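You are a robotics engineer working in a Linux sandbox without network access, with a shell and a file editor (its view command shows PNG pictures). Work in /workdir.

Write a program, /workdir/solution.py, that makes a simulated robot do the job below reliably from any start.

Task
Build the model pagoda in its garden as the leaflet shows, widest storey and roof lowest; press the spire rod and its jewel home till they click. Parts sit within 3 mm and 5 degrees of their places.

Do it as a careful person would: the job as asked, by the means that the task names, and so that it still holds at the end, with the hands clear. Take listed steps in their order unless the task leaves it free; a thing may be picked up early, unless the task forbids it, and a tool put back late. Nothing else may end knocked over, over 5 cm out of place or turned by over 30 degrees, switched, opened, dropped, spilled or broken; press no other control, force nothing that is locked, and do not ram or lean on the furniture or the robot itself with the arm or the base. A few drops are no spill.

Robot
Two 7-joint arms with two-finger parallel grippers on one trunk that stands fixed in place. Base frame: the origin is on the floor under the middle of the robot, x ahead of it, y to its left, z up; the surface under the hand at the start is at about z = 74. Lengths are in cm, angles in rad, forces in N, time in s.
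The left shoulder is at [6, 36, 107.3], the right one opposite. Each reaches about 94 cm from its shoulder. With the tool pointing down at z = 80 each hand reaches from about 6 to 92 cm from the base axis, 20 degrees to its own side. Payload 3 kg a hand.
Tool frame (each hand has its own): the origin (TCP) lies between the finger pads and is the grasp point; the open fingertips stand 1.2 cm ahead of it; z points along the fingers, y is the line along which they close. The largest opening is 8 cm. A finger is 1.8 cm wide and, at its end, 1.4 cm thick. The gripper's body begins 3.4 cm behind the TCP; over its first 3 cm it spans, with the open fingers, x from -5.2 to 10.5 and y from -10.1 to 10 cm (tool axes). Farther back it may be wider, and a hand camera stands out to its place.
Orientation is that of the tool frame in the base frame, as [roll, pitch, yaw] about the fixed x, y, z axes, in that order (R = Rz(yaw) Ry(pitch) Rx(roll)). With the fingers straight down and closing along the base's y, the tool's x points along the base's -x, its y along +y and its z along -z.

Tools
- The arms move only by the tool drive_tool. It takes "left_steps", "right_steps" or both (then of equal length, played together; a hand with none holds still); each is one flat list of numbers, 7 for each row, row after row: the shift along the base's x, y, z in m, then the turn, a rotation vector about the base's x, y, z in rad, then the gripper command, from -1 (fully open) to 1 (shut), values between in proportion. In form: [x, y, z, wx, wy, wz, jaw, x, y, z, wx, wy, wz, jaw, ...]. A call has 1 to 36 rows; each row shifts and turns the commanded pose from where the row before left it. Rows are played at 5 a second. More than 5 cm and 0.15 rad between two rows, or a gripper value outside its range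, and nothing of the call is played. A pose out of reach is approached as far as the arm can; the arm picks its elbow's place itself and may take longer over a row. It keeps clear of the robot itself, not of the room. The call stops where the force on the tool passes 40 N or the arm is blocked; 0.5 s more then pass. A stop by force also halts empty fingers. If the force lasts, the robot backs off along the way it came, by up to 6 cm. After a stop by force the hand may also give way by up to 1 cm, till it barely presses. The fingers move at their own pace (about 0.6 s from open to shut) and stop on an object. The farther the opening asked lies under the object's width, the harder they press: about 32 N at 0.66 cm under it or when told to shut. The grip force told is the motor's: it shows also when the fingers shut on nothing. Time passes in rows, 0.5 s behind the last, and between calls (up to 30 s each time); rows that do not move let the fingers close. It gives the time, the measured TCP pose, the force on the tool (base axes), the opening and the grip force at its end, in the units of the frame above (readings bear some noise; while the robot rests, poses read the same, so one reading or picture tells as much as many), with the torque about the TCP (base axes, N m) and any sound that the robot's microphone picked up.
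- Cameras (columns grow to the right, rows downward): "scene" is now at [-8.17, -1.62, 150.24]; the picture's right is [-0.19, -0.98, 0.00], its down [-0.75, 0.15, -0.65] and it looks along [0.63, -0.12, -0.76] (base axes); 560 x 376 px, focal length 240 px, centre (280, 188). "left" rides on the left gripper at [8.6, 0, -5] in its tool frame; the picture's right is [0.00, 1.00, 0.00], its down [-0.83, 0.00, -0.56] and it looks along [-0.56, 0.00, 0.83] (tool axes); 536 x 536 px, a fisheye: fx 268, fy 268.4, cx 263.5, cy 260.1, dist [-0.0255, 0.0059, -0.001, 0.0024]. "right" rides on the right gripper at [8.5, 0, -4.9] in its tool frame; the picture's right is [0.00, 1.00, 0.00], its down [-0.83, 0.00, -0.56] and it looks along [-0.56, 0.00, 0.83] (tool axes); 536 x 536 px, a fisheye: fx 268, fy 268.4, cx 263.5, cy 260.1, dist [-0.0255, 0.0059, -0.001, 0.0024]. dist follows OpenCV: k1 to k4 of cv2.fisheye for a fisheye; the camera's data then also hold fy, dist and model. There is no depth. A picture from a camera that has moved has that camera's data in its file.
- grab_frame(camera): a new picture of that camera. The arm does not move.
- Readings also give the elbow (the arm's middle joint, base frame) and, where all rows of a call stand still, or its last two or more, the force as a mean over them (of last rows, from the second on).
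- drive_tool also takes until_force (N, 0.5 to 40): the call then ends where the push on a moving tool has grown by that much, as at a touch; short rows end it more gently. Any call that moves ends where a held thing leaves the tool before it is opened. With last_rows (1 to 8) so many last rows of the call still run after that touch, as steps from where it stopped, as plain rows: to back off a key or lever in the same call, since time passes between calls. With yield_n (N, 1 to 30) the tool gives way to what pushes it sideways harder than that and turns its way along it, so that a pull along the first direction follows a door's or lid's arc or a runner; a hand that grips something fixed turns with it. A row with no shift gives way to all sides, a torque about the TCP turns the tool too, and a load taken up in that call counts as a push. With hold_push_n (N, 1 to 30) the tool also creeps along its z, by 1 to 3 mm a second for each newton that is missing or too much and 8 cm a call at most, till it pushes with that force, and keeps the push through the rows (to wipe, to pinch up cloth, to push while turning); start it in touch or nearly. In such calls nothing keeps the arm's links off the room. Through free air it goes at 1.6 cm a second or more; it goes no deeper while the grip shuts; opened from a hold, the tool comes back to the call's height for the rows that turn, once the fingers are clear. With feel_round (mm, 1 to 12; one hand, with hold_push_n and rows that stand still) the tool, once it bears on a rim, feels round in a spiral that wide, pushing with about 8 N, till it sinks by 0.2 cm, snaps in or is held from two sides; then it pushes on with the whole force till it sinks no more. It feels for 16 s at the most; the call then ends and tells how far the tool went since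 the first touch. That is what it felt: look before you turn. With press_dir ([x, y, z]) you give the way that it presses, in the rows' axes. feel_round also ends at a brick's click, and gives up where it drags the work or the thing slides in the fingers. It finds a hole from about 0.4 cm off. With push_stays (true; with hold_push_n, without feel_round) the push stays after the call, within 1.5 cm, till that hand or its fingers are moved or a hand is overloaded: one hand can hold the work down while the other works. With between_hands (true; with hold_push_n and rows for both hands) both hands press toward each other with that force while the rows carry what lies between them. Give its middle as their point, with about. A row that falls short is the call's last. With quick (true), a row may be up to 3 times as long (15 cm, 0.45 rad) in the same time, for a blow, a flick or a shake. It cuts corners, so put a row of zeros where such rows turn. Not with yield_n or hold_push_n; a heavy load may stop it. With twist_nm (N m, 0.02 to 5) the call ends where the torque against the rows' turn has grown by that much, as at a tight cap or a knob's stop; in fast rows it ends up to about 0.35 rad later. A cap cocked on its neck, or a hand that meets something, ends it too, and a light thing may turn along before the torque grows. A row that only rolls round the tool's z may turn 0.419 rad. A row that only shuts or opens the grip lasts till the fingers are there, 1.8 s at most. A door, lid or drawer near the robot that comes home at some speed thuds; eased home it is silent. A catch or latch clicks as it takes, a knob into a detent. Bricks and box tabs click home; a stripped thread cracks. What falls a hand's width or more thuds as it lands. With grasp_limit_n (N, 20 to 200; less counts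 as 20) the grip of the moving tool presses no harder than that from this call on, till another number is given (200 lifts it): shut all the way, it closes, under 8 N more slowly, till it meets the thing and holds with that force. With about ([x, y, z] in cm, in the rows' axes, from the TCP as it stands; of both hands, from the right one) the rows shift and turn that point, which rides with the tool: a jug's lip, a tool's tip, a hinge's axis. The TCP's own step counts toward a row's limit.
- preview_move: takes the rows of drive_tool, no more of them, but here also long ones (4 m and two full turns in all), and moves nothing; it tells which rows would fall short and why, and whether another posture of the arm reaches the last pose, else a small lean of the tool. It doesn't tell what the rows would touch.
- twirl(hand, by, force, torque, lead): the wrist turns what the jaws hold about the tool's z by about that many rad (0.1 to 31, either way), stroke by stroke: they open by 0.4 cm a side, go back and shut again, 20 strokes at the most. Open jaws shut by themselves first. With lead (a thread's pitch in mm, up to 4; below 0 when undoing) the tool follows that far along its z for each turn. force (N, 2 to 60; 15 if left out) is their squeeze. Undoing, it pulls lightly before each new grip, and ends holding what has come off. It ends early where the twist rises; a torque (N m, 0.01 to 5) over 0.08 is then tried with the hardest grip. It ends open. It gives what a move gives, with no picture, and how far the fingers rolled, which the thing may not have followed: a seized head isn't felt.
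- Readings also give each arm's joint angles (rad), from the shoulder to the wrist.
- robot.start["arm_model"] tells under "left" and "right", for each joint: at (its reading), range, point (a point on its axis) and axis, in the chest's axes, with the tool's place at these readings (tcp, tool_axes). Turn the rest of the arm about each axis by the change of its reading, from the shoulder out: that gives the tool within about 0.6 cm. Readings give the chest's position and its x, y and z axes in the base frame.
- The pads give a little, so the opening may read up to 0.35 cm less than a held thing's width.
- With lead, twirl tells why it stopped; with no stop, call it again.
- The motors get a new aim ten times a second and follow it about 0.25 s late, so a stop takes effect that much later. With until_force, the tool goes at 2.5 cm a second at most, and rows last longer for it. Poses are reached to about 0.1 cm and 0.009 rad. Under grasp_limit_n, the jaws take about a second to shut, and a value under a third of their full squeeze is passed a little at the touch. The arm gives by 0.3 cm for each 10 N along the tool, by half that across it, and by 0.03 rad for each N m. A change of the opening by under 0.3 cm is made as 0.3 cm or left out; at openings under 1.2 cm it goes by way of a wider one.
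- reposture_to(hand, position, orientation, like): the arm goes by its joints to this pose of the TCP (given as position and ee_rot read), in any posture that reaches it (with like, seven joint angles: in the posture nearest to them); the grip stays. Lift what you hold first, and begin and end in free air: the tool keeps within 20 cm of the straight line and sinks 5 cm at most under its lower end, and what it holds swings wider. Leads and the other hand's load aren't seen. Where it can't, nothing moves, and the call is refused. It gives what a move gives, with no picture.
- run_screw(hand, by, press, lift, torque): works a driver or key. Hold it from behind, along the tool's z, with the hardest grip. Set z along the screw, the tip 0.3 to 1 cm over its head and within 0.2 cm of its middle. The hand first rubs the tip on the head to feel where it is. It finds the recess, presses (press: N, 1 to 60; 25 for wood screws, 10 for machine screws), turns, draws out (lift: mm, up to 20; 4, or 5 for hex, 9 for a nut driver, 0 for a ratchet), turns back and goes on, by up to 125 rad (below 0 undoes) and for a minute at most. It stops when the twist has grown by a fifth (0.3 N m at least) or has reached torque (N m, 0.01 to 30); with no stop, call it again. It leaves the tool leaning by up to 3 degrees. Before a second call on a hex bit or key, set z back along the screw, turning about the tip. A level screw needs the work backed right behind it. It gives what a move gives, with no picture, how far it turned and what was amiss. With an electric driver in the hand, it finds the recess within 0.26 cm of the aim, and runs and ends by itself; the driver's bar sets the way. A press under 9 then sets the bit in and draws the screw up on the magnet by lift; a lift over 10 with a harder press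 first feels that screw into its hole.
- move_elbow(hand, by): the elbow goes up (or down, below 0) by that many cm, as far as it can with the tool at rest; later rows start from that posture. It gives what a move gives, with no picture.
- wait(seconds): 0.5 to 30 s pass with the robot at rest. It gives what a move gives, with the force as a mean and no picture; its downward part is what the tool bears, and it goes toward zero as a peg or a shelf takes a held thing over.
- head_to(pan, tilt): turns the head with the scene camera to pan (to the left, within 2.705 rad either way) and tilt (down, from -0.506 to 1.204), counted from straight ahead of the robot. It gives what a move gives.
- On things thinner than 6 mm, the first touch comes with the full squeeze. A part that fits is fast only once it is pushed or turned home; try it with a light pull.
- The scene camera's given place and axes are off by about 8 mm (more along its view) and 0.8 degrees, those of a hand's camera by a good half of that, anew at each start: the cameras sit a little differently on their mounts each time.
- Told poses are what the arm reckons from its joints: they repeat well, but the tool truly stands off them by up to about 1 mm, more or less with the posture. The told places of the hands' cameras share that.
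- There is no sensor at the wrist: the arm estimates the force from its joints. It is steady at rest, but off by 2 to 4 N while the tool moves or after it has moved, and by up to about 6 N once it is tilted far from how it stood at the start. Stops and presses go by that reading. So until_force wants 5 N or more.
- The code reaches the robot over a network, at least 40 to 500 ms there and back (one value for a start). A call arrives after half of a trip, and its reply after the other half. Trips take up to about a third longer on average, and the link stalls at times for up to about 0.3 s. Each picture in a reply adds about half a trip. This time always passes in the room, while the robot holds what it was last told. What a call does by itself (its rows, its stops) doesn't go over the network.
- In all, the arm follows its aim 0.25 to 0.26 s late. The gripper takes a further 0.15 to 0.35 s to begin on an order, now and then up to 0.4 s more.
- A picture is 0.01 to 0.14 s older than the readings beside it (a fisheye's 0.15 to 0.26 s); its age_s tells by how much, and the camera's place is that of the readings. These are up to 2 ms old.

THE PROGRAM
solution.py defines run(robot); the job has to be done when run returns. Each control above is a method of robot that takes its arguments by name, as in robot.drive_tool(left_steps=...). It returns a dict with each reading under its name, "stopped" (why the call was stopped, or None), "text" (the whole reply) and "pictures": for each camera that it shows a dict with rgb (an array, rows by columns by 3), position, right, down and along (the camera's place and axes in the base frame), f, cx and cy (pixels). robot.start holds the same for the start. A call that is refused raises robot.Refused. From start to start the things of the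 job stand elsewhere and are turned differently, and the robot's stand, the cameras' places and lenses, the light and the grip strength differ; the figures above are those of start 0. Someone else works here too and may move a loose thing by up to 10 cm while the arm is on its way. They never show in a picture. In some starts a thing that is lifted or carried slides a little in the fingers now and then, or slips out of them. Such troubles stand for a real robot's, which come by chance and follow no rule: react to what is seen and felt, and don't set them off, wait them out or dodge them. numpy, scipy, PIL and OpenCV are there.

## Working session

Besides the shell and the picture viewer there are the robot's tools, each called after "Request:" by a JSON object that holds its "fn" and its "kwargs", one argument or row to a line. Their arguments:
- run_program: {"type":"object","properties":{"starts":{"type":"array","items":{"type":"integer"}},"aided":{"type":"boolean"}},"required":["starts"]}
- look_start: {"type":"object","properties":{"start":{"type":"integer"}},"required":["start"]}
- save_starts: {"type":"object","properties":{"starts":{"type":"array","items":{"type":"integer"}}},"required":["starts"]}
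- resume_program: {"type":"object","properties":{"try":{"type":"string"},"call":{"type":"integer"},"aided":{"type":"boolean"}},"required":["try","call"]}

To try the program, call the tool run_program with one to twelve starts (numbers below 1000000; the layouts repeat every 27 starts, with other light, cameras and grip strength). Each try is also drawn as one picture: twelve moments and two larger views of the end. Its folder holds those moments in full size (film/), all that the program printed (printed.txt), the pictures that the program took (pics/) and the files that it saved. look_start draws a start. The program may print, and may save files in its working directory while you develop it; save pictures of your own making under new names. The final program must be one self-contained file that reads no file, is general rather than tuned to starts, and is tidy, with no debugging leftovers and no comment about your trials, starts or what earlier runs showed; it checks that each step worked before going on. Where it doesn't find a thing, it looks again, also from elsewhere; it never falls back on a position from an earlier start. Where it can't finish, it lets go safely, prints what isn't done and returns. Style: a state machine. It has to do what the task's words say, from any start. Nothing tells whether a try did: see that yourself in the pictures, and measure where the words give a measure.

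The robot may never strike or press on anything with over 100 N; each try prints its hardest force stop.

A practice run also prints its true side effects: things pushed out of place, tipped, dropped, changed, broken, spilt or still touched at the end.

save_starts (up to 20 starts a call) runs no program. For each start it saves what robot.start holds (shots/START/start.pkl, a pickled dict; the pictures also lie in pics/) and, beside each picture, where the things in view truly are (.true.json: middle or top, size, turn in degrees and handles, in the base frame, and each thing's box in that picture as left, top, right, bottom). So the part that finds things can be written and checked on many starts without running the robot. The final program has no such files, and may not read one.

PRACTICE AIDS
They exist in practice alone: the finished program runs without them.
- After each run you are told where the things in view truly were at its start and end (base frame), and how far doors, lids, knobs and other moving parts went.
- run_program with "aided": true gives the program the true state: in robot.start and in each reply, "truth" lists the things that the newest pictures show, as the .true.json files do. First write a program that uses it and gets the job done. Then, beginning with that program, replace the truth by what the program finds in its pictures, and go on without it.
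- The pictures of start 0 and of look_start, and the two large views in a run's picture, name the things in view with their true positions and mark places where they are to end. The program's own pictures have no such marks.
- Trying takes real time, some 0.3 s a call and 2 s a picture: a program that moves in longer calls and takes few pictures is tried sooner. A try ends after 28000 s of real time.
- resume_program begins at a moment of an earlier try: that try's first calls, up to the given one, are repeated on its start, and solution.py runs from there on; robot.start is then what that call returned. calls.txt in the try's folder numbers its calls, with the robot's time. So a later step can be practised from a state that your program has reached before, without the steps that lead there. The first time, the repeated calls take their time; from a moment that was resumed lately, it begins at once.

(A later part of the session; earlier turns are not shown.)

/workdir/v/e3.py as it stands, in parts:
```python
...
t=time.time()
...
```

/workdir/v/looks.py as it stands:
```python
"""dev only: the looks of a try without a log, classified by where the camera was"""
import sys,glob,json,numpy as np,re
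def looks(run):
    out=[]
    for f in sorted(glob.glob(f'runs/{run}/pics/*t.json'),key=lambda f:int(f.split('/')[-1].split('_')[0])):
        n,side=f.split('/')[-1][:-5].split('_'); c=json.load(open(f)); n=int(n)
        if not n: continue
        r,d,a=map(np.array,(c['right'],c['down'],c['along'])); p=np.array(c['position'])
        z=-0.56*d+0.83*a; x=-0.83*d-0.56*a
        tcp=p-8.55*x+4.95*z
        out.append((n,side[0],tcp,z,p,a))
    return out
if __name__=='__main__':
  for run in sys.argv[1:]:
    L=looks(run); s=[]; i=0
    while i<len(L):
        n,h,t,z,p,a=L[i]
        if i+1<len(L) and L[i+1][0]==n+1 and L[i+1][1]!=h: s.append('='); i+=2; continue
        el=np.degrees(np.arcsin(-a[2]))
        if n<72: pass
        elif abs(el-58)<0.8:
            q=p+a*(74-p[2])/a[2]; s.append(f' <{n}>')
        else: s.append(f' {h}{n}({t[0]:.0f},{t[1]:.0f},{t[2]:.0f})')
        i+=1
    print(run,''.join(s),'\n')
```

View /workdir/v/b.png

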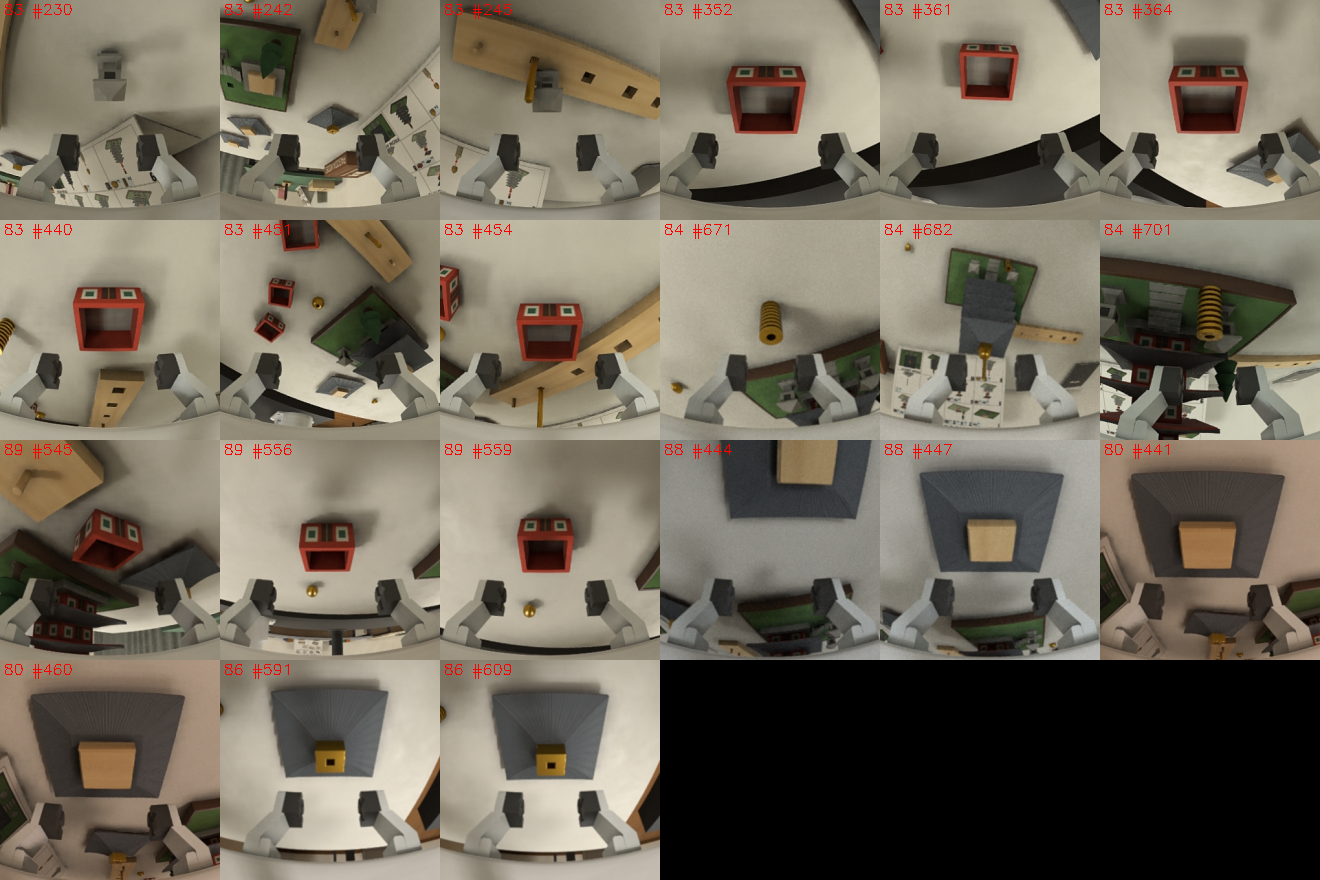

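Request:
{"fn": "run_program", "kwargs": {
  "starts": [92,93,94,95,96,97,98,99,100,101,102,103]
}}

```text
start 92: the program ran to its end; ended at 1733 s after 798 calls; force stops 0; side effects: none; picture: runs/046_start92/film.png
truly, at the start (base frame, cm): widest pagoda storey middle [85.1, 3.4, 75.1], turned -127.0 degrees; widest pagoda roof middle [47.1, -63.7, 75.4], turned 10.0 degrees; wide pagoda storey middle [37.8, -10.3, 75.1], turned -110.0 degrees; wide pagoda roof middle [72.0, -48.2, 75.4], turned -75.0 degrees; middling pagoda storey middle [76.8, 20.3, 75.1], turned 106.0 degrees; middling pagoda roof middle [57.9, -49.7, 75.4], turned 97.0 degrees; narrow pagoda storey middle [62.7, 0.7, 75.1], turned -147.0 degrees; narrow pagoda roof middle [69.1, -64.3, 75.4], turned 73.0 degrees; narrowest pagoda storey middle [42.3, -30.2, 75.1], turned -17.0 degrees; narrowest pagoda roof middle [79.1, -24.1, 76.0], turned -13.0 degrees; model lantern middle [68.0, 7.7, 76.3], turned -6.0 degrees; model lantern middle [66.0, 3.9, 75.1], turned -76.0 degrees; model tree middle [45.9, 11.8, 78.1], turned -80.0 degrees; model stair middle [63.8, 12.4, 75.0], turned 167.0 degrees; spire dome middle [72.9, -36.5, 74.6], turned -20.0 degrees; ring stack middle [73.6, 6.7, 77.2], turned -129.0 degrees
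truly, at the end (base frame, cm): widest pagoda roof middle [62.4, -25.0, 79.5], turned 90.0 degrees; wide pagoda roof middle [62.4, -24.9, 82.8], turned 0.0 degrees; middling pagoda storey middle [62.4, -24.9, 84.3], turned 0.0 degrees; middling pagoda roof middle [62.5, -24.9, 86.1], turned 180.0 degrees; narrow pagoda storey middle [62.4, -24.9, 87.6], turned -90.0 degrees; narrow pagoda roof middle [62.4, -24.9, 89.4], turned 90.0 degrees; narrowest pagoda storey middle [62.5, -24.9, 90.9], turned 0.0 degrees; narrowest pagoda roof middle [62.4, -24.9, 93.3], turned 0.0 degrees; model lantern middle [54.6, -20.5, 77.1], turned 0.0 degrees; model lantern middle [54.6, -29.5, 77.1], turned -90.0 degrees; model tree middle [64.3, -16.6, 78.8], turned -90.0 degrees; model stair middle [57.0, -25.0, 75.6], turned -89.0 degrees; spire dome middle [62.5, -24.9, 95.9], turned 4.0 degrees; ring stack middle [62.4, -24.9, 98.2], turned 60.0 degrees

start 93: the program ran to its end; ended at 1580 s after 753 calls; force stops 0; side effects: none; picture: runs/046_start93/film.png
truly, at the start (base frame, cm): widest pagoda storey middle [41.3, 0.8, 75.1], turned 57.0 degrees; widest pagoda roof middle [47.5, -60.8, 75.4], turned 26.0 degrees; wide pagoda storey middle [54.0, 24.8, 75.1], turned 68.0 degrees; wide pagoda roof middle [72.3, -41.3, 75.4], turned -98.0 degrees; middling pagoda storey middle [41.8, -21.9, 75.1], turned -119.0 degrees; middling pagoda roof middle [47.6, -43.9, 75.4], turned -120.0 degrees; narrow pagoda storey middle [83.3, 23.1, 75.1], turned -84.0 degrees; narrow pagoda roof middle [72.4, -58.4, 75.4], turned 115.0 degrees; narrowest pagoda storey middle [82.8, 12.2, 75.1], turned 51.0 degrees; narrowest pagoda roof middle [77.1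, -28.3, 76.0], turned 172.0 degrees; model lantern middle [82.4, -5.9, 76.3], turned -124.0 degrees; model lantern middle [81.9, 0.9, 76.3], turned 84.0 degrees; model tree middle [43.2, 20.8, 78.1], turned -131.0 degrees; model stair middle [75.8, -13.5, 75.0], turned -12.0 degrees; spire dome middle [83.3, -12.0, 74.6], turned -126.0 degrees; ring stack middle [59.7, 2.6, 75.7], turned 23.0 degrees
truly, at the end (base frame, cm): widest pagoda roof middle [62.5, -20.0, 79.5], turned 0.0 degrees; wide pagoda roof middle [62.5, -20.0, 82.8], turned 180.0 degrees; middling pagoda storey middle [62.5, -20.0, 84.3], turned -90.0 degrees; middling pagoda roof middle [62.5, -20.0, 86.1], turned -90.0 degrees; narrow pagoda storey middle [62.6, -20.0, 87.6], turned 0.0 degrees; narrow pagoda roof middle [62.6, -20.0, 89.4], turned 179.0 degrees; narrowest pagoda storey middle [62.6, -20.0, 90.9], turned -1.0 degrees; narrowest pagoda roof middle [62.6, -20.0, 93.3], turned -1.0 degrees; model lantern middle [54.7, -24.5, 77.1], turned 0.0 degrees; model lantern middle [54.7, -15.5, 77.1], turned 90.0 degrees; model tree middle [64.4, -11.6, 78.8], turned 178.0 degrees; model stair middle [57.1, -20.0, 75.6], turned -90.0 degrees; ring stack middle [62.6, -20.0, 98.2], turned 56.0 degrees

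start 94: the program ran to its end; ended at 1754 s after 732 calls; force stops 0; side effects: none; picture: runs/046_start94/film.png
truly, at the start (base frame, cm): widest pagoda storey middle [34.1, 8.0, 75.1], turned 56.0 degrees; widest pagoda roof middle [44.1, -55.1, 75.4], turned -125.0 degrees; wide pagoda storey middle [50.0, 6.4, 75.1], turned 131.0 degrees; wide pagoda roof middle [66.1, -36.5, 75.4], turned -52.0 degrees; middling pagoda storey middle [88.2, 7.3, 75.1], turned 146.0 degrees; middling pagoda roof middle [40.3, -29.2, 75.4], turned 52.0 degrees; narrow pagoda storey middle [80.3, -12.8, 75.1], turned 6.0 degrees; narrow pagoda roof middle [65.3, -58.1, 75.4], turned -28.0 degrees; narrowest pagoda storey middle [69.0, 29.8, 75.1], turned -133.0 degrees; narrowest pagoda roof middle [75.6, -22.4, 76.0], turned -91.0 degrees; model lantern middle [62.3, 3.6, 76.3], turned -86.0 degrees; model lantern middle [71.8, -5.3, 76.3], turned -156.0 degrees; model tree middle [61.1, 19.7, 78.1], turned -177.0 degrees; model stair middle [62.4, 9.0, 75.0], turned 128.0 degrees; spire dome middle [47.0, -10.6, 74.6], turned -36.0 degrees; ring stack middle [66.9, 10.0, 75.7], turned -155.0 degrees
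truly, at the end (base frame, cm): widest pagoda roof middle [62.4, -15.0, 79.5], turned 180.0 degrees; wide pagoda storey middle [62.5, -15.0, 81.0], turned 90.0 degrees; wide pagoda roof middle [62.5, -14.9, 82.8], turned -90.0 degrees; middling pagoda storey middle [62.5, -15.0, 84.3], turned 90.0 degrees; middling pagoda roof middle [62.5, -15.0, 86.1], turned 90.0 degrees; narrow pagoda storey middle [62.6, -15.0, 87.6], turned 90.0 degrees; narrow pagoda roof middle [62.6, -15.0, 89.4], turned 0.0 degrees; narrowest pagoda storey middle [62.6, -15.0, 90.9], turned -90.0 degrees; narrowest pagoda roof middle [62.6, -15.0, 93.3], turned 180.0 degrees; model lantern middle [54.6, -19.5, 77.1], turned -90.0 degrees; model lantern middle [54.6, -10.5, 77.1], turned 179.0 degrees; model tree middle [64.3, -6.6, 78.8], turned 91.0 degrees; model stair middle [57.0, -14.9, 75.6], turned -90.0 degrees; ring stack middle [62.6, -15.0, 98.2], turned 62.0 degrees

start 95: the program ran to its end; ended at 1590 s after 757 calls; force stops 0; side effects: none; picture: runs/046_start95/film.png
truly, at the start (base frame, cm): widest pagoda storey middle [90.8, 15.4, 75.1], turned -172.0 degrees; widest pagoda roof middle [45.8, -43.4, 75.4], turned 52.0 degrees; wide pagoda storey middle [61.1, 35.0, 75.1], turned -85.0 degrees; wide pagoda roof middle [79.1, -16.8, 75.4], turned 11.0 degrees; middling pagoda storey middle [42.2, 5.3, 75.1], turned 34.0 degrees; middling pagoda roof middle [42.9, -18.8, 75.4], turned -120.0 degrees; narrow pagoda storey middle [59.8, 15.5, 75.1], turned -20.0 degrees; narrow pagoda roof middle [67.4, -30.3, 75.4], turned 1.0 degrees; narrowest pagoda storey middle [48.0, 37.1, 75.1], turned 121.0 degrees; narrowest pagoda roof middle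 [77.8, -2.5, 76.0], turned -87.0 degrees; model lantern middle [47.6, 26.4, 76.3], turned 143.0 degrees; model lantern middle [42.7, 16.2, 76.3], turned -137.0 degrees; model tree middle [66.0, 26.2, 78.1], turned 132.0 degrees; model stair middle [87.9, 28.5, 75.0], turned -168.0 degrees; spire dome middle [57.3, 22.2, 74.6], turned 80.0 degrees; ring stack middle [57.8, 9.2, 75.7], turned 171.0 degrees
truly, at the end (base frame, cm): widest pagoda storey middle [62.5, -5.0, 77.7], turned -180.0 degrees; widest pagoda roof middle [62.5, -4.9, 79.5], turned 180.0 degrees; wide pagoda storey middle [62.5, -5.0, 81.0], turned 90.0 degrees; wide pagoda roof middle [62.4, -5.0, 82.8], turned 0.0 degrees; middling pagoda roof middle [62.5, -4.9, 86.1], turned -180.0 degrees; narrow pagoda storey middle [62.5, -4.9, 87.6], turned -90.0 degrees; narrow pagoda roof middle [62.5, -5.0, 89.4], turned 90.0 degrees; narrowest pagoda storey middle [62.5, -4.9, 90.9], turned 90.0 degrees; narrowest pagoda roof middle [62.5, -4.9, 93.3], turned 180.0 degrees; model lantern middle [54.6, -9.5, 77.1], turned 90.0 degrees; model lantern middle [54.6, -0.5, 77.1], turned -180.0 degrees; model tree middle [64.3, 3.4, 78.8], turned 1.0 degrees; model stair middle [57.0, -4.9, 75.6], turned -90.0 degrees; ring stack middle [62.5, -4.9, 98.2], turned -112.0 degrees

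start 96: the program ran to its end; ended at 1355 s after 721 calls; force stops 0; side effects: none; picture: runs/046_start96/film.png
truly, at the start (base frame, cm): widest pagoda storey middle [47.9, 12.5, 75.1], turned 44.0 degrees; widest pagoda roof middle [49.6, -64.6, 75.4], turned -24.0 degrees; wide pagoda storey middle [45.3, -6.5, 75.1], turned -58.0 degrees; wide pagoda roof middle [78.4, -47.6, 75.4], turned 70.0 degrees; middling pagoda storey middle [85.8, 9.0, 75.1], turned 88.0 degrees; middling pagoda roof middle [42.6, -38.6, 75.4], turned -92.0 degrees; narrow pagoda storey middle [83.8, -9.7, 75.1], turned 59.0 degrees; narrow pagoda roof middle [77.4, -65.0, 75.4], turned -89.0 degrees; narrowest pagoda storey middle [60.2, -7.2, 75.1], turned -109.0 degrees; narrowest pagoda roof middle [78.4, -33.4, 76.0], turned -5.0 degrees; model lantern middle [81.6, 2.6, 76.3], turned -9.0 degrees; model lantern middle [56.0, 1.8, 76.3], turned -46.0 degrees; model tree middle [69.2, -0.5, 78.1], turned -58.0 degrees; model stair middle [65.9, 7.6, 75.0], turned -123.0 degrees; spire dome middle [41.4, -27.6, 74.6], turned -164.0 degrees; ring stack middle [83.4, -21.5, 75.7], turned 158.0 degrees
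truly, at the end (base frame, cm): widest pagoda roof middle [62.4, -24.9, 79.5], turned 0.0 degrees; wide pagoda storey middle [62.4, -24.9, 81.0], turned 0.0 degrees; wide pagoda roof middle [62.4, -24.9, 82.8], turned 90.0 degrees; middling pagoda storey middle [62.4, -24.9, 84.3], turned 90.0 degrees; middling pagoda roof middle [62.4, -24.9, 86.1], turned 0.0 degrees; narrow pagoda storey middle [62.4, -24.9, 87.6], turned 90.0 degrees; narrow pagoda roof middle [62.4, -24.9, 89.4], turned 0.0 degrees; narrowest pagoda storey middle [62.4, -24.9, 90.9], turned -90.0 degrees; narrowest pagoda roof middle [62.4, -24.9, 93.3], turned -180.0 degrees; model lantern middle [54.6, -29.5, 77.1], turned -90.0 degrees; model lantern middle [54.6, -20.5, 77.1], turned 0.0 degrees; model tree middle [64.3, -16.6, 78.8], turned -91.0 degrees; model stair middle [57.0, -24.9, 75.6], turned -90.0 degrees; spire dome middle [62.4, -24.9, 95.9], turned 35.0 degrees; ring stack middle [62.5, -24.9, 98.2], turned -8.0 degrees; spire jewel middle [62.4, -24.9, 101.3], turned -31.0 degrees

start 97: the program ran to its end; ended at 1364 s after 716 calls; force stops 0; side effects: none; picture: runs/046_start97/film.png
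truly, at the start (base frame, cm): widest pagoda storey middle [88.4, 8.2, 75.1], turned -104.0 degrees; widest pagoda roof middle [57.3, -55.1, 75.4], turned 88.0 degrees; wide pagoda storey middle [63.8, 1.4, 75.1], turned 16.0 degrees; wide pagoda roof middle [60.7, -40.3, 75.4], turned 5.0 degrees; middling pagoda storey middle [36.4, 14.4, 75.1], turned 9.0 degrees; middling pagoda roof middle [47.4, -37.8, 75.4], turned 1.0 degrees; narrow pagoda storey middle [61.6, 17.5, 75.1], turned 148.0 degrees; narrow pagoda roof middle [78.4, -50.7, 75.4], turned -98.0 degrees; narrowest pagoda storey middle [76.7, 28.8, 75.1], turned -40.0 degrees; narrowest pagoda roof middle [80.0, -25.9, 76.0], turned -11.0 degrees; model lantern middle [65.4, 11.4, 76.3], turned -11.0 degrees; model lantern middle [77.7, -11.5, 76.3], turned -79.0 degrees; model tree middle [56.3, 2.3, 78.1], turned 34.0 degrees; model stair middle [60.1, 9.9, 75.0], turned -51.0 degrees; spire dome middle [44.6, -11.9, 74.6], turned -30.0 degrees; ring stack middle [54.5, 9.6, 75.7], turned 126.0 degrees
truly, at the end (base frame, cm): widest pagoda roof middle [62.4, -15.0, 79.5], turned 90.0 degrees; wide pagoda storey middle [62.4, -14.9, 81.0], turned 180.0 degrees; wide pagoda roof middle [62.4, -14.9, 82.8], turned 180.0 degrees; middling pagoda storey middle [62.5, -14.9, 84.3], turned 0.0 degrees; middling pagoda roof middle [62.5, -14.9, 86.1], turned 0.0 degrees; narrow pagoda storey middle [62.5, -14.9, 87.6], turned 90.0 degrees; narrow pagoda roof middle [62.5, -14.9, 89.4], turned -90.0 degrees; narrowest pagoda storey middle [62.5, -14.9, 90.9], turned 0.0 degrees; narrowest pagoda roof middle [62.5, -14.9, 93.3], turned 90.0 degrees; model lantern middle [54.6, -10.5, 77.1], turned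 0.0 degrees; model lantern middle [54.6, -19.5, 77.1], turned -90.0 degrees; model tree middle [64.3, -6.6, 78.8], turned 0.0 degrees; model stair middle [56.9, -15.0, 75.6], turned -90.0 degrees; ring stack middle [62.5, -14.9, 98.2], turned -67.0 degrees

start 98: the program ran to its end; ended at 1373 s after 705 calls; force stops 0; side effects: none; picture: runs/046_start98/film.png
truly, at the start (base frame, cm): widest pagoda storey middle [69.9, 34.5, 75.1], turned -54.0 degrees; widest pagoda roof middle [57.5, -50.9, 75.4], turned -11.0 degrees; wide pagoda storey middle [82.5, -3.6, 75.1], turned -113.0 degrees; wide pagoda roof middle [79.8, -31.1, 75.4], turned -30.0 degrees; middling pagoda storey middle [81.3, 36.7, 75.1], turned -97.0 degrees; middling pagoda roof middle [42.9, -22.2, 75.4], turned 109.0 degrees; narrow pagoda storey middle [50.3, 9.6, 75.1], turned -110.0 degrees; narrow pagoda roof middle [74.9, -48.4, 75.4], turned 31.0 degrees; narrowest pagoda storey middle [73.1, -4.9, 75.1], turned -38.0 degrees; narrowest pagoda roof middle [75.2, -16.1, 76.0], turned -86.0 degrees; model lantern middle [57.0, 26.9, 76.3], turned -14.0 degrees; model lantern middle [61.7, 38.3, 76.3], turned -176.0 degrees; model tree middle [86.5, 20.0, 78.1], turned 80.0 degrees; model stair middle [50.1, 34.2, 75.0], turned 38.0 degrees; spire dome middle [63.5, -31.9, 74.6], turned 103.0 degrees; ring stack middle [58.2, 7.9, 75.7], turned 55.0 degrees
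truly, at the end (base frame, cm): widest pagoda storey middle [62.4, -10.0, 77.7], turned -180.0 degrees; widest pagoda roof middle [62.5, -10.0, 79.5], turned 90.0 degrees; wide pagoda storey middle [62.5, -10.0, 81.0], turned -90.0 degrees; wide pagoda roof middle [62.4, -10.0, 82.8], turned -90.0 degrees; middling pagoda storey middle [62.4, -10.0, 84.3], turned -180.0 degrees; middling pagoda roof middle [62.4, -10.0, 86.1], turned 91.0 degrees; narrow pagoda storey middle [62.4, -10.0, 87.6], turned -180.0 degrees; narrow pagoda roof middle [62.4, -10.1, 89.4], turned 0.0 degrees; narrowest pagoda storey middle [62.4, -10.0, 90.9], turned 0.0 degrees; narrowest pagoda roof middle [62.4, -10.0, 93.3], turned 90.0 degrees; model lantern middle [54.7, -5.5, 77.1], turned 0.0 degrees; model lantern middle [54.6, -14.5, 77.1], turned 180.0 degrees; model tree middle [64.4, -1.6, 78.8], turned -89.0 degrees; model stair middle [57.0, -10.0, 75.6], turned -90.0 degrees; ring stack middle [62.4, -10.0, 98.2], turned 139.0 degrees

start 99: the program ran to its end; ended at 1323 s after 696 calls; force stops 0; side effects: none; picture: runs/046_start99/film.png
truly, at the start (base frame, cm): widest pagoda storey middle [57.8, 13.7, 75.1], turned -156.0 degrees; widest pagoda roof middle [46.8, -56.3, 75.4], turned -28.0 degrees; wide pagoda storey middle [47.7, 6.4, 75.1], turned 175.0 degrees; wide pagoda roof middle [70.4, -41.7, 75.4], turned -86.0 degrees; middling pagoda storey middle [57.3, 25.8, 75.1], turned -148.0 degrees; middling pagoda roof middle [46.0, -39.3, 75.4], turned -1.0 degrees; narrow pagoda storey middle [38.3, 7.3, 75.1], turned 163.0 degrees; narrow pagoda roof middle [62.2, -56.3, 75.4], turned 84.0 degrees; narrowest pagoda storey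 middle [86.5, 15.8, 75.1], turned -143.0 degrees; narrowest pagoda roof middle [81.5, -22.6, 76.0], turned -171.0 degrees; model lantern middle [83.7, -3.3, 76.3], turned 33.0 degrees; model lantern middle [81.4, -10.1, 76.3], turned 85.0 degrees; model tree middle [44.4, -4.4, 78.1], turned 177.0 degrees; model stair middle [68.6, 17.9, 75.0], turned -117.0 degrees; spire dome middle [48.3, -12.3, 74.6], turned 88.0 degrees; ring stack middle [45.2, -17.4, 75.7], turned -121.0 degrees
truly, at the end (base frame, cm): widest pagoda roof middle [62.4, -20.0, 79.5], turned -1.0 degrees; wide pagoda roof middle [62.3, -20.0, 82.8], turned -1.0 degrees; middling pagoda storey middle [62.3, -20.0, 84.3], turned -1.0 degrees; middling pagoda roof middle [62.3, -20.0, 86.1], turned 179.0 degrees; narrow pagoda storey middle [62.3, -20.0, 87.6], turned -91.0 degrees; narrow pagoda roof middle [62.3, -20.0, 89.4], turned 179.0 degrees; narrowest pagoda storey middle [62.4, -20.0, 90.9], turned -91.0 degrees; narrowest pagoda roof middle [62.4, -20.0, 93.3], turned 89.0 degrees; model lantern middle [54.6, -24.4, 77.1], turned -180.0 degrees; model lantern middle [54.6, -15.4, 77.1], turned 90.0 degrees; model tree middle [64.3, -11.6, 78.8], turned 91.0 degrees; model stair middle [56.9, -19.9, 75.6], turned -90.0 degrees; ring stack middle [62.4, -20.0, 98.2], turned -137.0 degrees; spire jewel middle [62.4, -20.0, 101.3], turned -47.0 degrees

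start 100: the program ran to its end; ended at 1406 s after 724 calls; force stops 0; side effects: none; picture: runs/046_start100/film.png
truly, at the start (base frame, cm): widest pagoda storey middle [64.2, 26.6, 75.1], turned 137.0 degrees; widest pagoda roof middle [41.6, -50.4, 75.4], turned 127.0 degrees; wide pagoda storey middle [43.5, -23.4, 75.1], turned 51.0 degrees; wide pagoda roof middle [69.7, -35.8, 75.4], turned 25.0 degrees; middling pagoda storey middle [62.2, 14.1, 75.1], turned 175.0 degrees; middling pagoda roof middle [46.7, -34.4, 75.4], turned 97.0 degrees; narrow pagoda storey middle [45.9, -9.1, 75.1], turned 85.0 degrees; narrow pagoda roof middle [73.4, -51.8, 75.4], turned -84.0 degrees; narrowest pagoda storey middle [50.9, 3.9, 75.1], turned 42.0 degrees; narrowest pagoda roof middle [76.7, -16.2, 76.0], turned -25.0 degrees; model lantern middle [60.2, 4.4, 76.3], turned -171.0 degrees; model lantern middle [45.1, -2.6, 76.3], turned -162.0 degrees; model tree middle [39.7, -6.1, 78.1], turned -32.0 degrees; model stair middle [81.8, 0.5, 75.0], turned -109.0 degrees; spire dome middle [56.2, -34.1, 74.6], turned 33.0 degrees; ring stack middle [77.9, 15.9, 75.7], turned -9.0 degrees
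truly, at the end (base frame, cm): widest pagoda roof middle [62.4, -15.0, 79.5], turned 180.0 degrees; wide pagoda storey middle [62.4, -15.0, 81.0], turned -180.0 degrees; wide pagoda roof middle [62.4, -15.0, 82.8], turned -180.0 degrees; middling pagoda storey middle [62.4, -15.0, 84.3], turned 90.0 degrees; middling pagoda roof middle [62.4, -15.0, 86.1], turned 90.0 degrees; narrow pagoda storey middle [62.4, -15.0, 87.6], turned 90.0 degrees; narrow pagoda roof middle [62.5, -15.0, 89.4], turned -90.0 degrees; narrowest pagoda storey middle [62.5, -15.0, 90.9], turned 0.0 degrees; narrowest pagoda roof middle [62.5, -15.0, 93.3], turned 0.0 degrees; model lantern middle [54.6, -19.5, 77.1], turned -180.0 degrees; model lantern middle [54.6, -10.5, 77.1], turned -90.0 degrees; model tree middle [64.3, -6.6, 78.8], turned -89.0 degrees; model stair middle [57.0, -15.0, 75.6], turned -90.0 degrees; ring stack middle [62.5, -15.0, 98.2], turned -22.0 degrees

start 101: the program ran to its end; ended at 1527 s after 747 calls; force stops 0; side effects: none; picture: runs/046_start101/film.png
truly, at the start (base frame, cm): widest pagoda storey middle [41.1, 1.2, 75.1], turned 61.0 degrees; widest pagoda roof middle [64.3, -53.4, 75.4], turned -171.0 degrees; wide pagoda storey middle [44.7, -16.3, 75.1], turned 20.0 degrees; wide pagoda roof middle [80.1, -31.3, 75.4], turned -75.0 degrees; middling pagoda storey middle [40.4, 22.0, 75.1], turned 66.0 degrees; middling pagoda roof middle [52.1, -34.9, 75.4], turned 80.0 degrees; narrow pagoda storey middle [49.6, 3.6, 75.1], turned -57.0 degrees; narrow pagoda roof middle [80.1, -46.0, 75.4], turned 1.0 degrees; narrowest pagoda storey middle [84.0, 0.0, 75.1], turned 34.0 degrees; narrowest pagoda roof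 middle [77.5, -16.4, 76.0], turned 26.0 degrees; model lantern middle [66.8, 12.6, 76.3], turned -64.0 degrees; model lantern middle [82.8, 17.1, 76.3], turned 140.0 degrees; model tree middle [67.4, 19.5, 78.1], turned -16.0 degrees; model stair middle [58.8, 19.9, 75.0], turned -87.0 degrees; spire dome middle [42.1, -9.0, 74.6], turned -100.0 degrees; ring stack middle [75.7, -7.7, 75.7], turned 17.0 degrees
truly, at the end (base frame, cm): widest pagoda roof middle [62.3, -14.9, 79.5], turned 0.0 degrees; wide pagoda storey middle [62.4, -14.9, 81.0], turned 180.0 degrees; wide pagoda roof middle [62.4, -14.9, 82.8], turned 90.0 degrees; middling pagoda storey middle [62.4, -14.9, 84.3], turned 180.0 degrees; middling pagoda roof middle [62.4, -14.9, 86.1], turned 90.0 degrees; narrow pagoda storey middle [62.4, -14.9, 87.6], turned 0.0 degrees; narrow pagoda roof middle [62.4, -14.9, 89.4], turned 90.0 degrees; narrowest pagoda storey middle [62.4, -14.9, 90.9], turned 90.0 degrees; narrowest pagoda roof middle [62.4, -14.9, 93.3], turned -90.0 degrees; model lantern middle [54.6, -10.5, 77.1], turned -90.0 degrees; model lantern middle [54.6, -19.5, 77.1], turned 91.0 degrees; model tree middle [64.3, -6.6, 78.8], turned 0.0 degrees; model stair middle [56.9, -15.0, 75.6], turned -90.0 degrees; ring stack middle [62.4, -14.8, 98.2], turned 64.0 degrees; spire jewel middle [62.4, -14.9, 101.3], turned -56.0 degrees

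start 102: the program ran to its end; ended at 1498 s after 764 calls; force stops 0; side effects: none; picture: runs/046_start102/film.png
truly, at the start (base frame, cm): widest pagoda storey middle [41.6, -7.7, 75.1], turned -90.0 degrees; widest pagoda roof middle [53.5, -55.0, 75.4], turned 45.0 degrees; wide pagoda storey middle [40.6, -16.3, 75.1], turned 17.0 degrees; wide pagoda roof middle [70.6, -42.6, 75.4], turned 161.0 degrees; middling pagoda storey middle [44.9, 9.6, 75.1], turned -62.0 degrees; middling pagoda roof middle [52.4, -35.8, 75.4], turned 21.0 degrees; narrow pagoda storey middle [67.0, 1.0, 75.1], turned -109.0 degrees; narrow pagoda roof middle [69.4, -60.6, 75.4], turned 175.0 degrees; narrowest pagoda storey middle [52.7, 20.4, 75.1], turned -14.0 degrees; narrowest pagoda roof middle [79.1, -23.3, 76.0], turned -91.0 degrees; model lantern middle [45.8, 2.4, 76.3], turned 156.0 degrees; model lantern middle [84.7, -9.1, 76.3], turned -105.0 degrees; model tree middle [81.5, -1.2, 78.1], turned -142.0 degrees; model stair middle [70.2, 29.3, 75.0], turned -169.0 degrees; spire dome middle [61.0, 5.2, 74.6], turned 18.0 degrees; ring stack middle [64.8, 8.6, 75.7], turned 97.0 degrees
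truly, at the end (base frame, cm): widest pagoda roof middle [62.5, -15.0, 79.5], turned 0.0 degrees; wide pagoda roof middle [62.5, -15.1, 82.8], turned -180.0 degrees; middling pagoda storey middle [62.5, -15.1, 84.3], turned 0.0 degrees; middling pagoda roof middle [62.5, -15.1, 86.1], turned 90.0 degrees; narrow pagoda storey middle [62.5, -15.1, 87.6], turned 90.0 degrees; narrow pagoda roof middle [62.5, -15.1, 89.4], turned 0.0 degrees; narrowest pagoda storey middle [62.5, -15.1, 90.9], turned -180.0 degrees; narrowest pagoda roof middle [62.5, -15.1, 93.3], turned -90.0 degrees; model lantern middle [54.7, -10.5, 77.1], turned 90.0 degrees; model lantern middle [54.7, -19.5, 77.1], turned 90.0 degrees; model tree middle [64.4, -6.6, 78.8], turned 2.0 degrees; model stair middle [57.0, -15.0, 75.6], turned -90.0 degrees; ring stack middle [62.4, -15.1, 98.2], turned -123.0 degrees

start 103: the program ran to its end; ended at 1689 s after 758 calls; force stops 0; side effects: none; picture: runs/046_start103/film.png
truly, at the start (base frame, cm): widest pagoda storey middle [63.3, -2.3, 75.1], turned 27.0 degrees; widest pagoda roof middle [40.4, -43.1, 75.4], turned 5.0 degrees; wide pagoda storey middle [48.5, 19.0, 75.1], turned 99.0 degrees; wide pagoda roof middle [74.4, -40.9, 75.4], turned -93.0 degrees; middling pagoda storey middle [48.8, -4.1, 75.1], turned 167.0 degrees; middling pagoda roof middle [57.2, -41.4, 75.4], turned 60.0 degrees; narrow pagoda storey middle [64.3, 11.2, 75.1], turned -26.0 degrees; narrow pagoda roof middle [64.7, -61.5, 75.4], turned 124.0 degrees; narrowest pagoda storey middle [82.6, -3.5, 75.1], turned -90.0 degrees; narrowest pagoda roof middle [75.4, -27.9, 76.0], turned 169.0 degrees; model lantern middle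 [84.6, 19.5, 76.3], turned -26.0 degrees; model lantern middle [83.8, -11.6, 76.3], turned -94.0 degrees; model tree middle [57.7, 12.6, 78.1], turned 110.0 degrees; model stair middle [49.3, 2.3, 75.0], turned 87.0 degrees; spire dome middle [79.5, -11.9, 74.6], turned -159.0 degrees; ring stack middle [72.3, -15.1, 75.7], turned -66.0 degrees
truly, at the end (base frame, cm): widest pagoda roof middle [62.4, -20.0, 79.5], turned 180.0 degrees; wide pagoda storey middle [62.4, -20.0, 81.0], turned -1.0 degrees; wide pagoda roof middle [62.5, -20.0, 82.8], turned 89.0 degrees; middling pagoda storey middle [62.5, -20.0, 84.3], turned 179.0 degrees; middling pagoda roof middle [62.5, -20.0, 86.1], turned 89.0 degrees; narrow pagoda storey middle [62.5, -20.0, 87.6], turned -1.0 degrees; narrow pagoda roof middle [62.5, -20.0, 89.4], turned -91.0 degrees; narrowest pagoda storey middle [62.4, -20.0, 90.9], turned -1.0 degrees; narrowest pagoda roof middle [62.5, -20.1, 93.3], turned 88.0 degrees; model lantern middle [54.6, -15.5, 77.1], turned 0.0 degrees; model lantern middle [54.6, -24.4, 77.1], turned -91.0 degrees; model tree middle [64.3, -11.6, 78.8], turned -2.0 degrees; model stair middle [56.9, -19.9, 75.6], turned -90.0 degrees; ring stack middle [62.5, -20.1, 98.2], turned -167.0 degrees
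```

```bash
cd /workdir && export PYTHONPATH=$PYTHONPATH:.; R=$(for s in $(seq 92 103); do echo 046_start$s; done); for r in $R; do echo "$r: [$(cat runs/$r/printed.txt)]"; done; python3 endcheck.py $R; python3 v/looks.py $R | sed -E 's/ [lr][0-9]+\((45|73),-?[0-9]+,94\)//g'
```

```text
046_start92: []
046_start93: []
046_start94: []
046_start95: []
046_start96: []
046_start97: []
046_start98: []
046_start99: []
046_start100: []
046_start101: []
046_start102: []
046_start103: []
046_start92  l82(37,-10,86) l87(39,-12,86) l96(55,-25,90) r102(55,-25,90) r105(37,-21,90) l111(35,-11,88) l116(39,-13,88) l124(37,-8,88) r130(75,-25,90) r136(66,-25,88) r142(68,-27,88) r147(68,-22,88) l153(55,-3,90) r159(46,12,84) r166(46,12,84)==== r205(64,12,81)=== l246(65,6,80) l252(66,6,84) r257(66,6,80) l263(66,6,80) l268(66,6,84) l272(71,2,90) l275(68,8,83)=== r311(65,6,81) r322(52,8,81) r326(52,8,80)=== l364(83,4,81)=== r402(47,-63,82)=== r437(38,-10,80)=== r468(72,-48,82)=== l501(77,20,81)=== r539(58,-50,82)=== r574(62,1,80)=== r609(69,-64,82)=== r641(42,-30,80)=== r676(79,-24,83)=== r707(74,-6,83)== r738(73,-36,80)=== r770(74,7,83)=== r806(67,-5,80)=== l846(64,-14,91) l849(65,-14,91) l852(52,-21,93) l855(52,-28,93) 

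046_start93  r88(83,-12,80) r101(51,12,80) r105(43,21,84) r112(43,21,84)=== r143(76,-14,81) r155(70,-16,88) r159(71,-13,80) r170(41,17,80) r174(41,17,81) r185(40,17,81) r188(41,17,81)=== l231(82,1,83)=== r267(82,-6,83)=== r301(41,0,80)=== r334(48,-61,82)=== r367(54,25,80)=== r397(72,-42,82)== r426(63,-20,89) l428(65,-9,89) l435(42,-22,80)=== r473(48,-44,82)=== l510(83,23,80)=== r548(72,-59,82)=== l586(83,12,80)=== r622(77,-28,83)=== r658(73,-2,83)== r691(51,12,80)=== r726(60,2,81)=== r762(56,3,80)=== l799(65,-9,91) l802(65,-9,91) l805(52,-17,93) l808(52,-23,93) 

046_start94  l91(87,8,81) l105(38,-3,81) r113(82,-7,80) r126(51,23,80) l134(61,20,84) l140(61,20,84)=== r173(62,9,81)=== l215(72,-5,83)=== l248(62,4,83)=== r281(34,8,80) r284(40,5,80)=== r315(44,-55,82)=== l349(50,7,80)=== r381(66,-37,82)=== l416(38,-5,80)=== l451(40,-29,82)=== r488(80,-13,80)=== r523(66,-58,82)=== l556(69,30,80)=== r595(76,-23,83)=== l633(74,7,83)== l661(47,-11,80)=== r701(67,10,81)=== r738(51,22,80)=== l780(64,-4,91) l783(65,-4,91) l786(52,-12,93) l789(52,-18,93) 

046_start95  l88(88,28,80) l100(53,-30,80) l106(66,26,84) l113(66,26,84)==== r155(53,-30,81)=== r193(43,16,83)==== r237(48,26,83)==== l284(89,15,81)=== r319(46,-43,82)=== l355(61,35,80)=== r395(79,-17,82)=== r431(42,5,80)=== l466(43,-19,82)=== l500(60,15,80)=== r539(67,-30,82)=== l574(48,37,80)=== r611(78,-3,83)=== l648(74,14,83)=== l684(57,22,80)=== l719(58,9,81) l728(58,9,85) l732(58,9,81)=== l763(83,14,80)=== l801(64,6,91) l805(65,6,91) r810(52,-2,94) r813(52,-8,94) 

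046_start96  r78(83,-22,81) r90(55,-50,81) r94(69,-0,84) r101(69,-1,84)=== r135(66,7,81)=== r173(56,1,83)=== l213(82,2,83)=== r248(48,12,80)==== r291(50,-65,82)=== r327(45,-7,80)=== r363(78,-48,82)=== l403(86,9,80)=== r441(43,-39,82)=== r476(84,-10,81)=== r511(77,-65,82)=== r546(60,-8,80)=== r581(78,-34,83)=== r617(75,-5,83)== r652(41,-28,80)=== r689(56,-50,81)== r717(62,-25,103) l719(66,-10,108) r724(46,-17,80)=== l764(64,-14,91) l767(65,-14,91) l770(52,-22,93) l773(52,-28,93) 

046_start97  r89(76,-16,80) r101(46,3,80) r105(57,2,84) r109(57,2,84) r116(57,2,84)=== r144(60,10,81)=== r180(65,11,83)=== r213(78,-12,83)=== l250(89,8,81)=== r292(58,-55,82)=== r327(66,2,80)=== r363(61,-40,82)=== r397(37,15,80)=== r433(48,-38,82)=== r469(62,18,80)=== r504(79,-51,82)=== l541(77,29,80)=== r578(80,-26,83)=== l615(74,4,83)== r650(45,-12,80)=== r688(55,10,81)=== r721(46,3,80)=== l760(64,-4,91) l763(65,-4,91) l766(52,-11,93) l769(52,-18,93) 

046_start98  l87(86,20,84) l94(86,20,84)=== l127(50,34,81)=== l165(57,27,83)=== l198(62,38,83)=== l230(70,34,80)=== r262(58,-51,82)=== r299(81,-3,80)=== r332(80,-31,82)=== l370(81,37,80)=== l401(43,-22,82)=== l434(50,10,80)=== r473(75,-49,82)=== l510(74,-4,80)=== r549(76,-16,83)=== l588(74,9,83)=== r626(64,-32,80)=== r658(58,8,81)=== l696(83,10,80)==== l747(64,1,91) l750(65,1,91) r755(52,-7,93) r758(52,-13,93) 

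046_start99  r87(44,-4,84) r94(45,-4,84)=== l128(68,18,81)=== r167(81,-10,83)=== r203(84,-3,83)=== r238(58,14,80)=== r271(47,-56,82)=== r302(48,6,80)=== r338(70,-42,82)=== l379(57,26,80)=== r419(46,-39,82)=== r455(38,7,80)=== r491(62,-56,82)=== l529(87,16,81)=== r566(82,-23,83)=== r601(74,-6,83)== r631(48,-12,80)=== r667(45,-17,81)=== r703(60,2,80)=== l742(64,-9,91) l745(65,-9,91) l748(52,-17,93) l751(52,-23,93) 

046_start100  r89(77,-7,80) r95(77,-7,81) r101(77,-7,80) r113(50,17,80) l121(40,-6,84) l127(40,-6,84)== l150(64,-7,84) r152(68,-20,86) l157(82,0,81)=== l195(45,-3,83)=== l228(60,4,83)=== l258(64,27,80)=== r295(41,-50,82)=== l331(44,-23,80)=== r370(70,-36,82)=== r404(62,14,80)=== r439(46,-35,82)=== r474(46,-9,80)=== r510(73,-52,82)=== r545(51,4,80)=== r580(77,-16,83)=== l616(74,4,83)== r650(56,-34,80)=== l684(79,16,81)=== r722(50,17,80) r725(50,17,80)=== l765(64,-4,91) l768(65,-4,92) r774(52,-11,93) r777(52,-18,93) 

046_start101  r91(78,-31,86) r94(79,-33,86) r98(84,-0,81) r110(50,15,81) r114(76,-8,81) r126(60,5,81) l135(67,19,84) l142(67,20,84)=== r175(59,20,81)=== l214(67,13,83)=== l247(83,17,83)=== r281(41,1,80)=== r311(64,-54,82)=== l347(45,-16,80)===== r402(80,-31,82)=== r435(40,22,80)=== r471(52,-35,82)=== r506(50,3,80)=== r539(80,-46,82) r542(83,-37,82)=== r578(51,15,80)=== r613(77,-17,83)=== l650(75,8,83)== l682(42,-9,80)=== l718(61,5,81)=== r753(67,-34,80)=== l790(64,-4,91) l793(65,-4,91) r798(52,-12,93) r801(52,-18,93) 

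046_start102  r88(84,-31,80) r100(41,-45,80) r106(82,-1,84) r113(82,-1,84)=== l148(70,29,81)=== r189(46,3,83)=== r223(85,-9,83)=== r257(42,-7,80)=== r290(54,-55,82)=== l325(41,-16,80)=== r363(71,-43,82)=== r398(45,10,80)=== r430(53,-36,82)=== l467(67,1,80) l472(67,1,81) l475(67,1,80) l480(67,1,81) r486(61,5,80) r496(48,5,80) r501(65,9,81) r511(41,15,81) r515(66,2,81)=== r551(69,-61,82)=== r588(53,21,80)=== r624(79,-23,83)=== l661(74,4,83)=== l698(48,5,80)=== r730(40,15,81)=== r766(40,-45,80)=== l805(64,-4,91) l808(65,-4,91) r814(52,-12,94) r817(52,-18,94) 

046_start103  r89(79,-12,80) r102(48,-57,80) r106(72,-15,81) r118(38,3,81) l128(79,6,80) l139(43,-15,80) r146(58,13,84) r153(58,13,84)=== r187(49,3,81)=== l227(85,19,83)=== r264(84,-12,83)=== r298(63,-2,80)=== r333(40,-43,82)=== r369(48,19,80)=== r405(74,-41,82)=== r438(49,-4,80)=== r474(57,-41,82)=== r506(64,11,80)=== r541(65,-61,82)=== r576(83,-3,80)=== r612(76,-28,83)=== r647(74,-1,83)== r678(48,-57,80)=== r714(38,3,81)=== l750(43,-15,80) l759(43,-15,85) l762(40,-13,80)=== l802(64,-9,91) l805(65,-9,91) r810(52,-17,93) r814(52,-23,93) 
```

View /workdir/v/a.png

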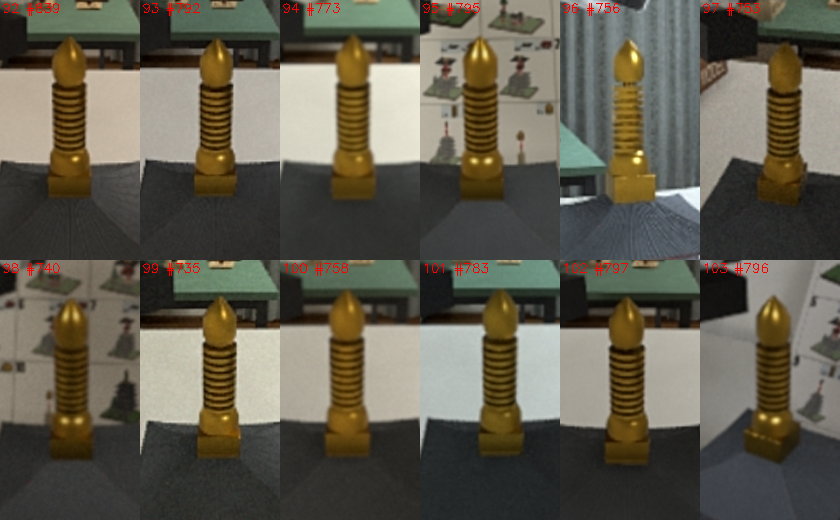

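```bash
cd /workdir && cat > v/tiles.py <<'E'
"""dev only: run:start:n ... -> v/b.png"""
import cv2,numpy as np,glob,sys
T=[]
for a in sys.argv[1:]:
    r,s,ns=a.split(':')
    for n in map(int,ns.split(',')):
        f=glob.glob(f'runs/{r}_start{s}/pics/{n:03d}_*t.png')[0]; im=cv2.imread(f)[130:470,98:438]; im=cv2.resize(im,(220,220),interpolation=cv2.INTER_AREA)
        cv2.putText(im,f'{s} #{n}',(3,14),0,0.5,(0,0,255),1); T.append(im)
T+=[np.zeros_like(T[0])]*(-len(T)%6)
cv2.imwrite('v/b.png',np.vstack([np.hstack(T[i:i+6]) for i in range(0,len(T),6)]))
E
python3 v/tiles.py 046:92:246,252,257,263,268,275,311,322,326 046:93:143,155,159 046:95:719,728,732 046:103:750,759,762 046:102:467,472,475,480,486,515
```

```text
(no output)
```

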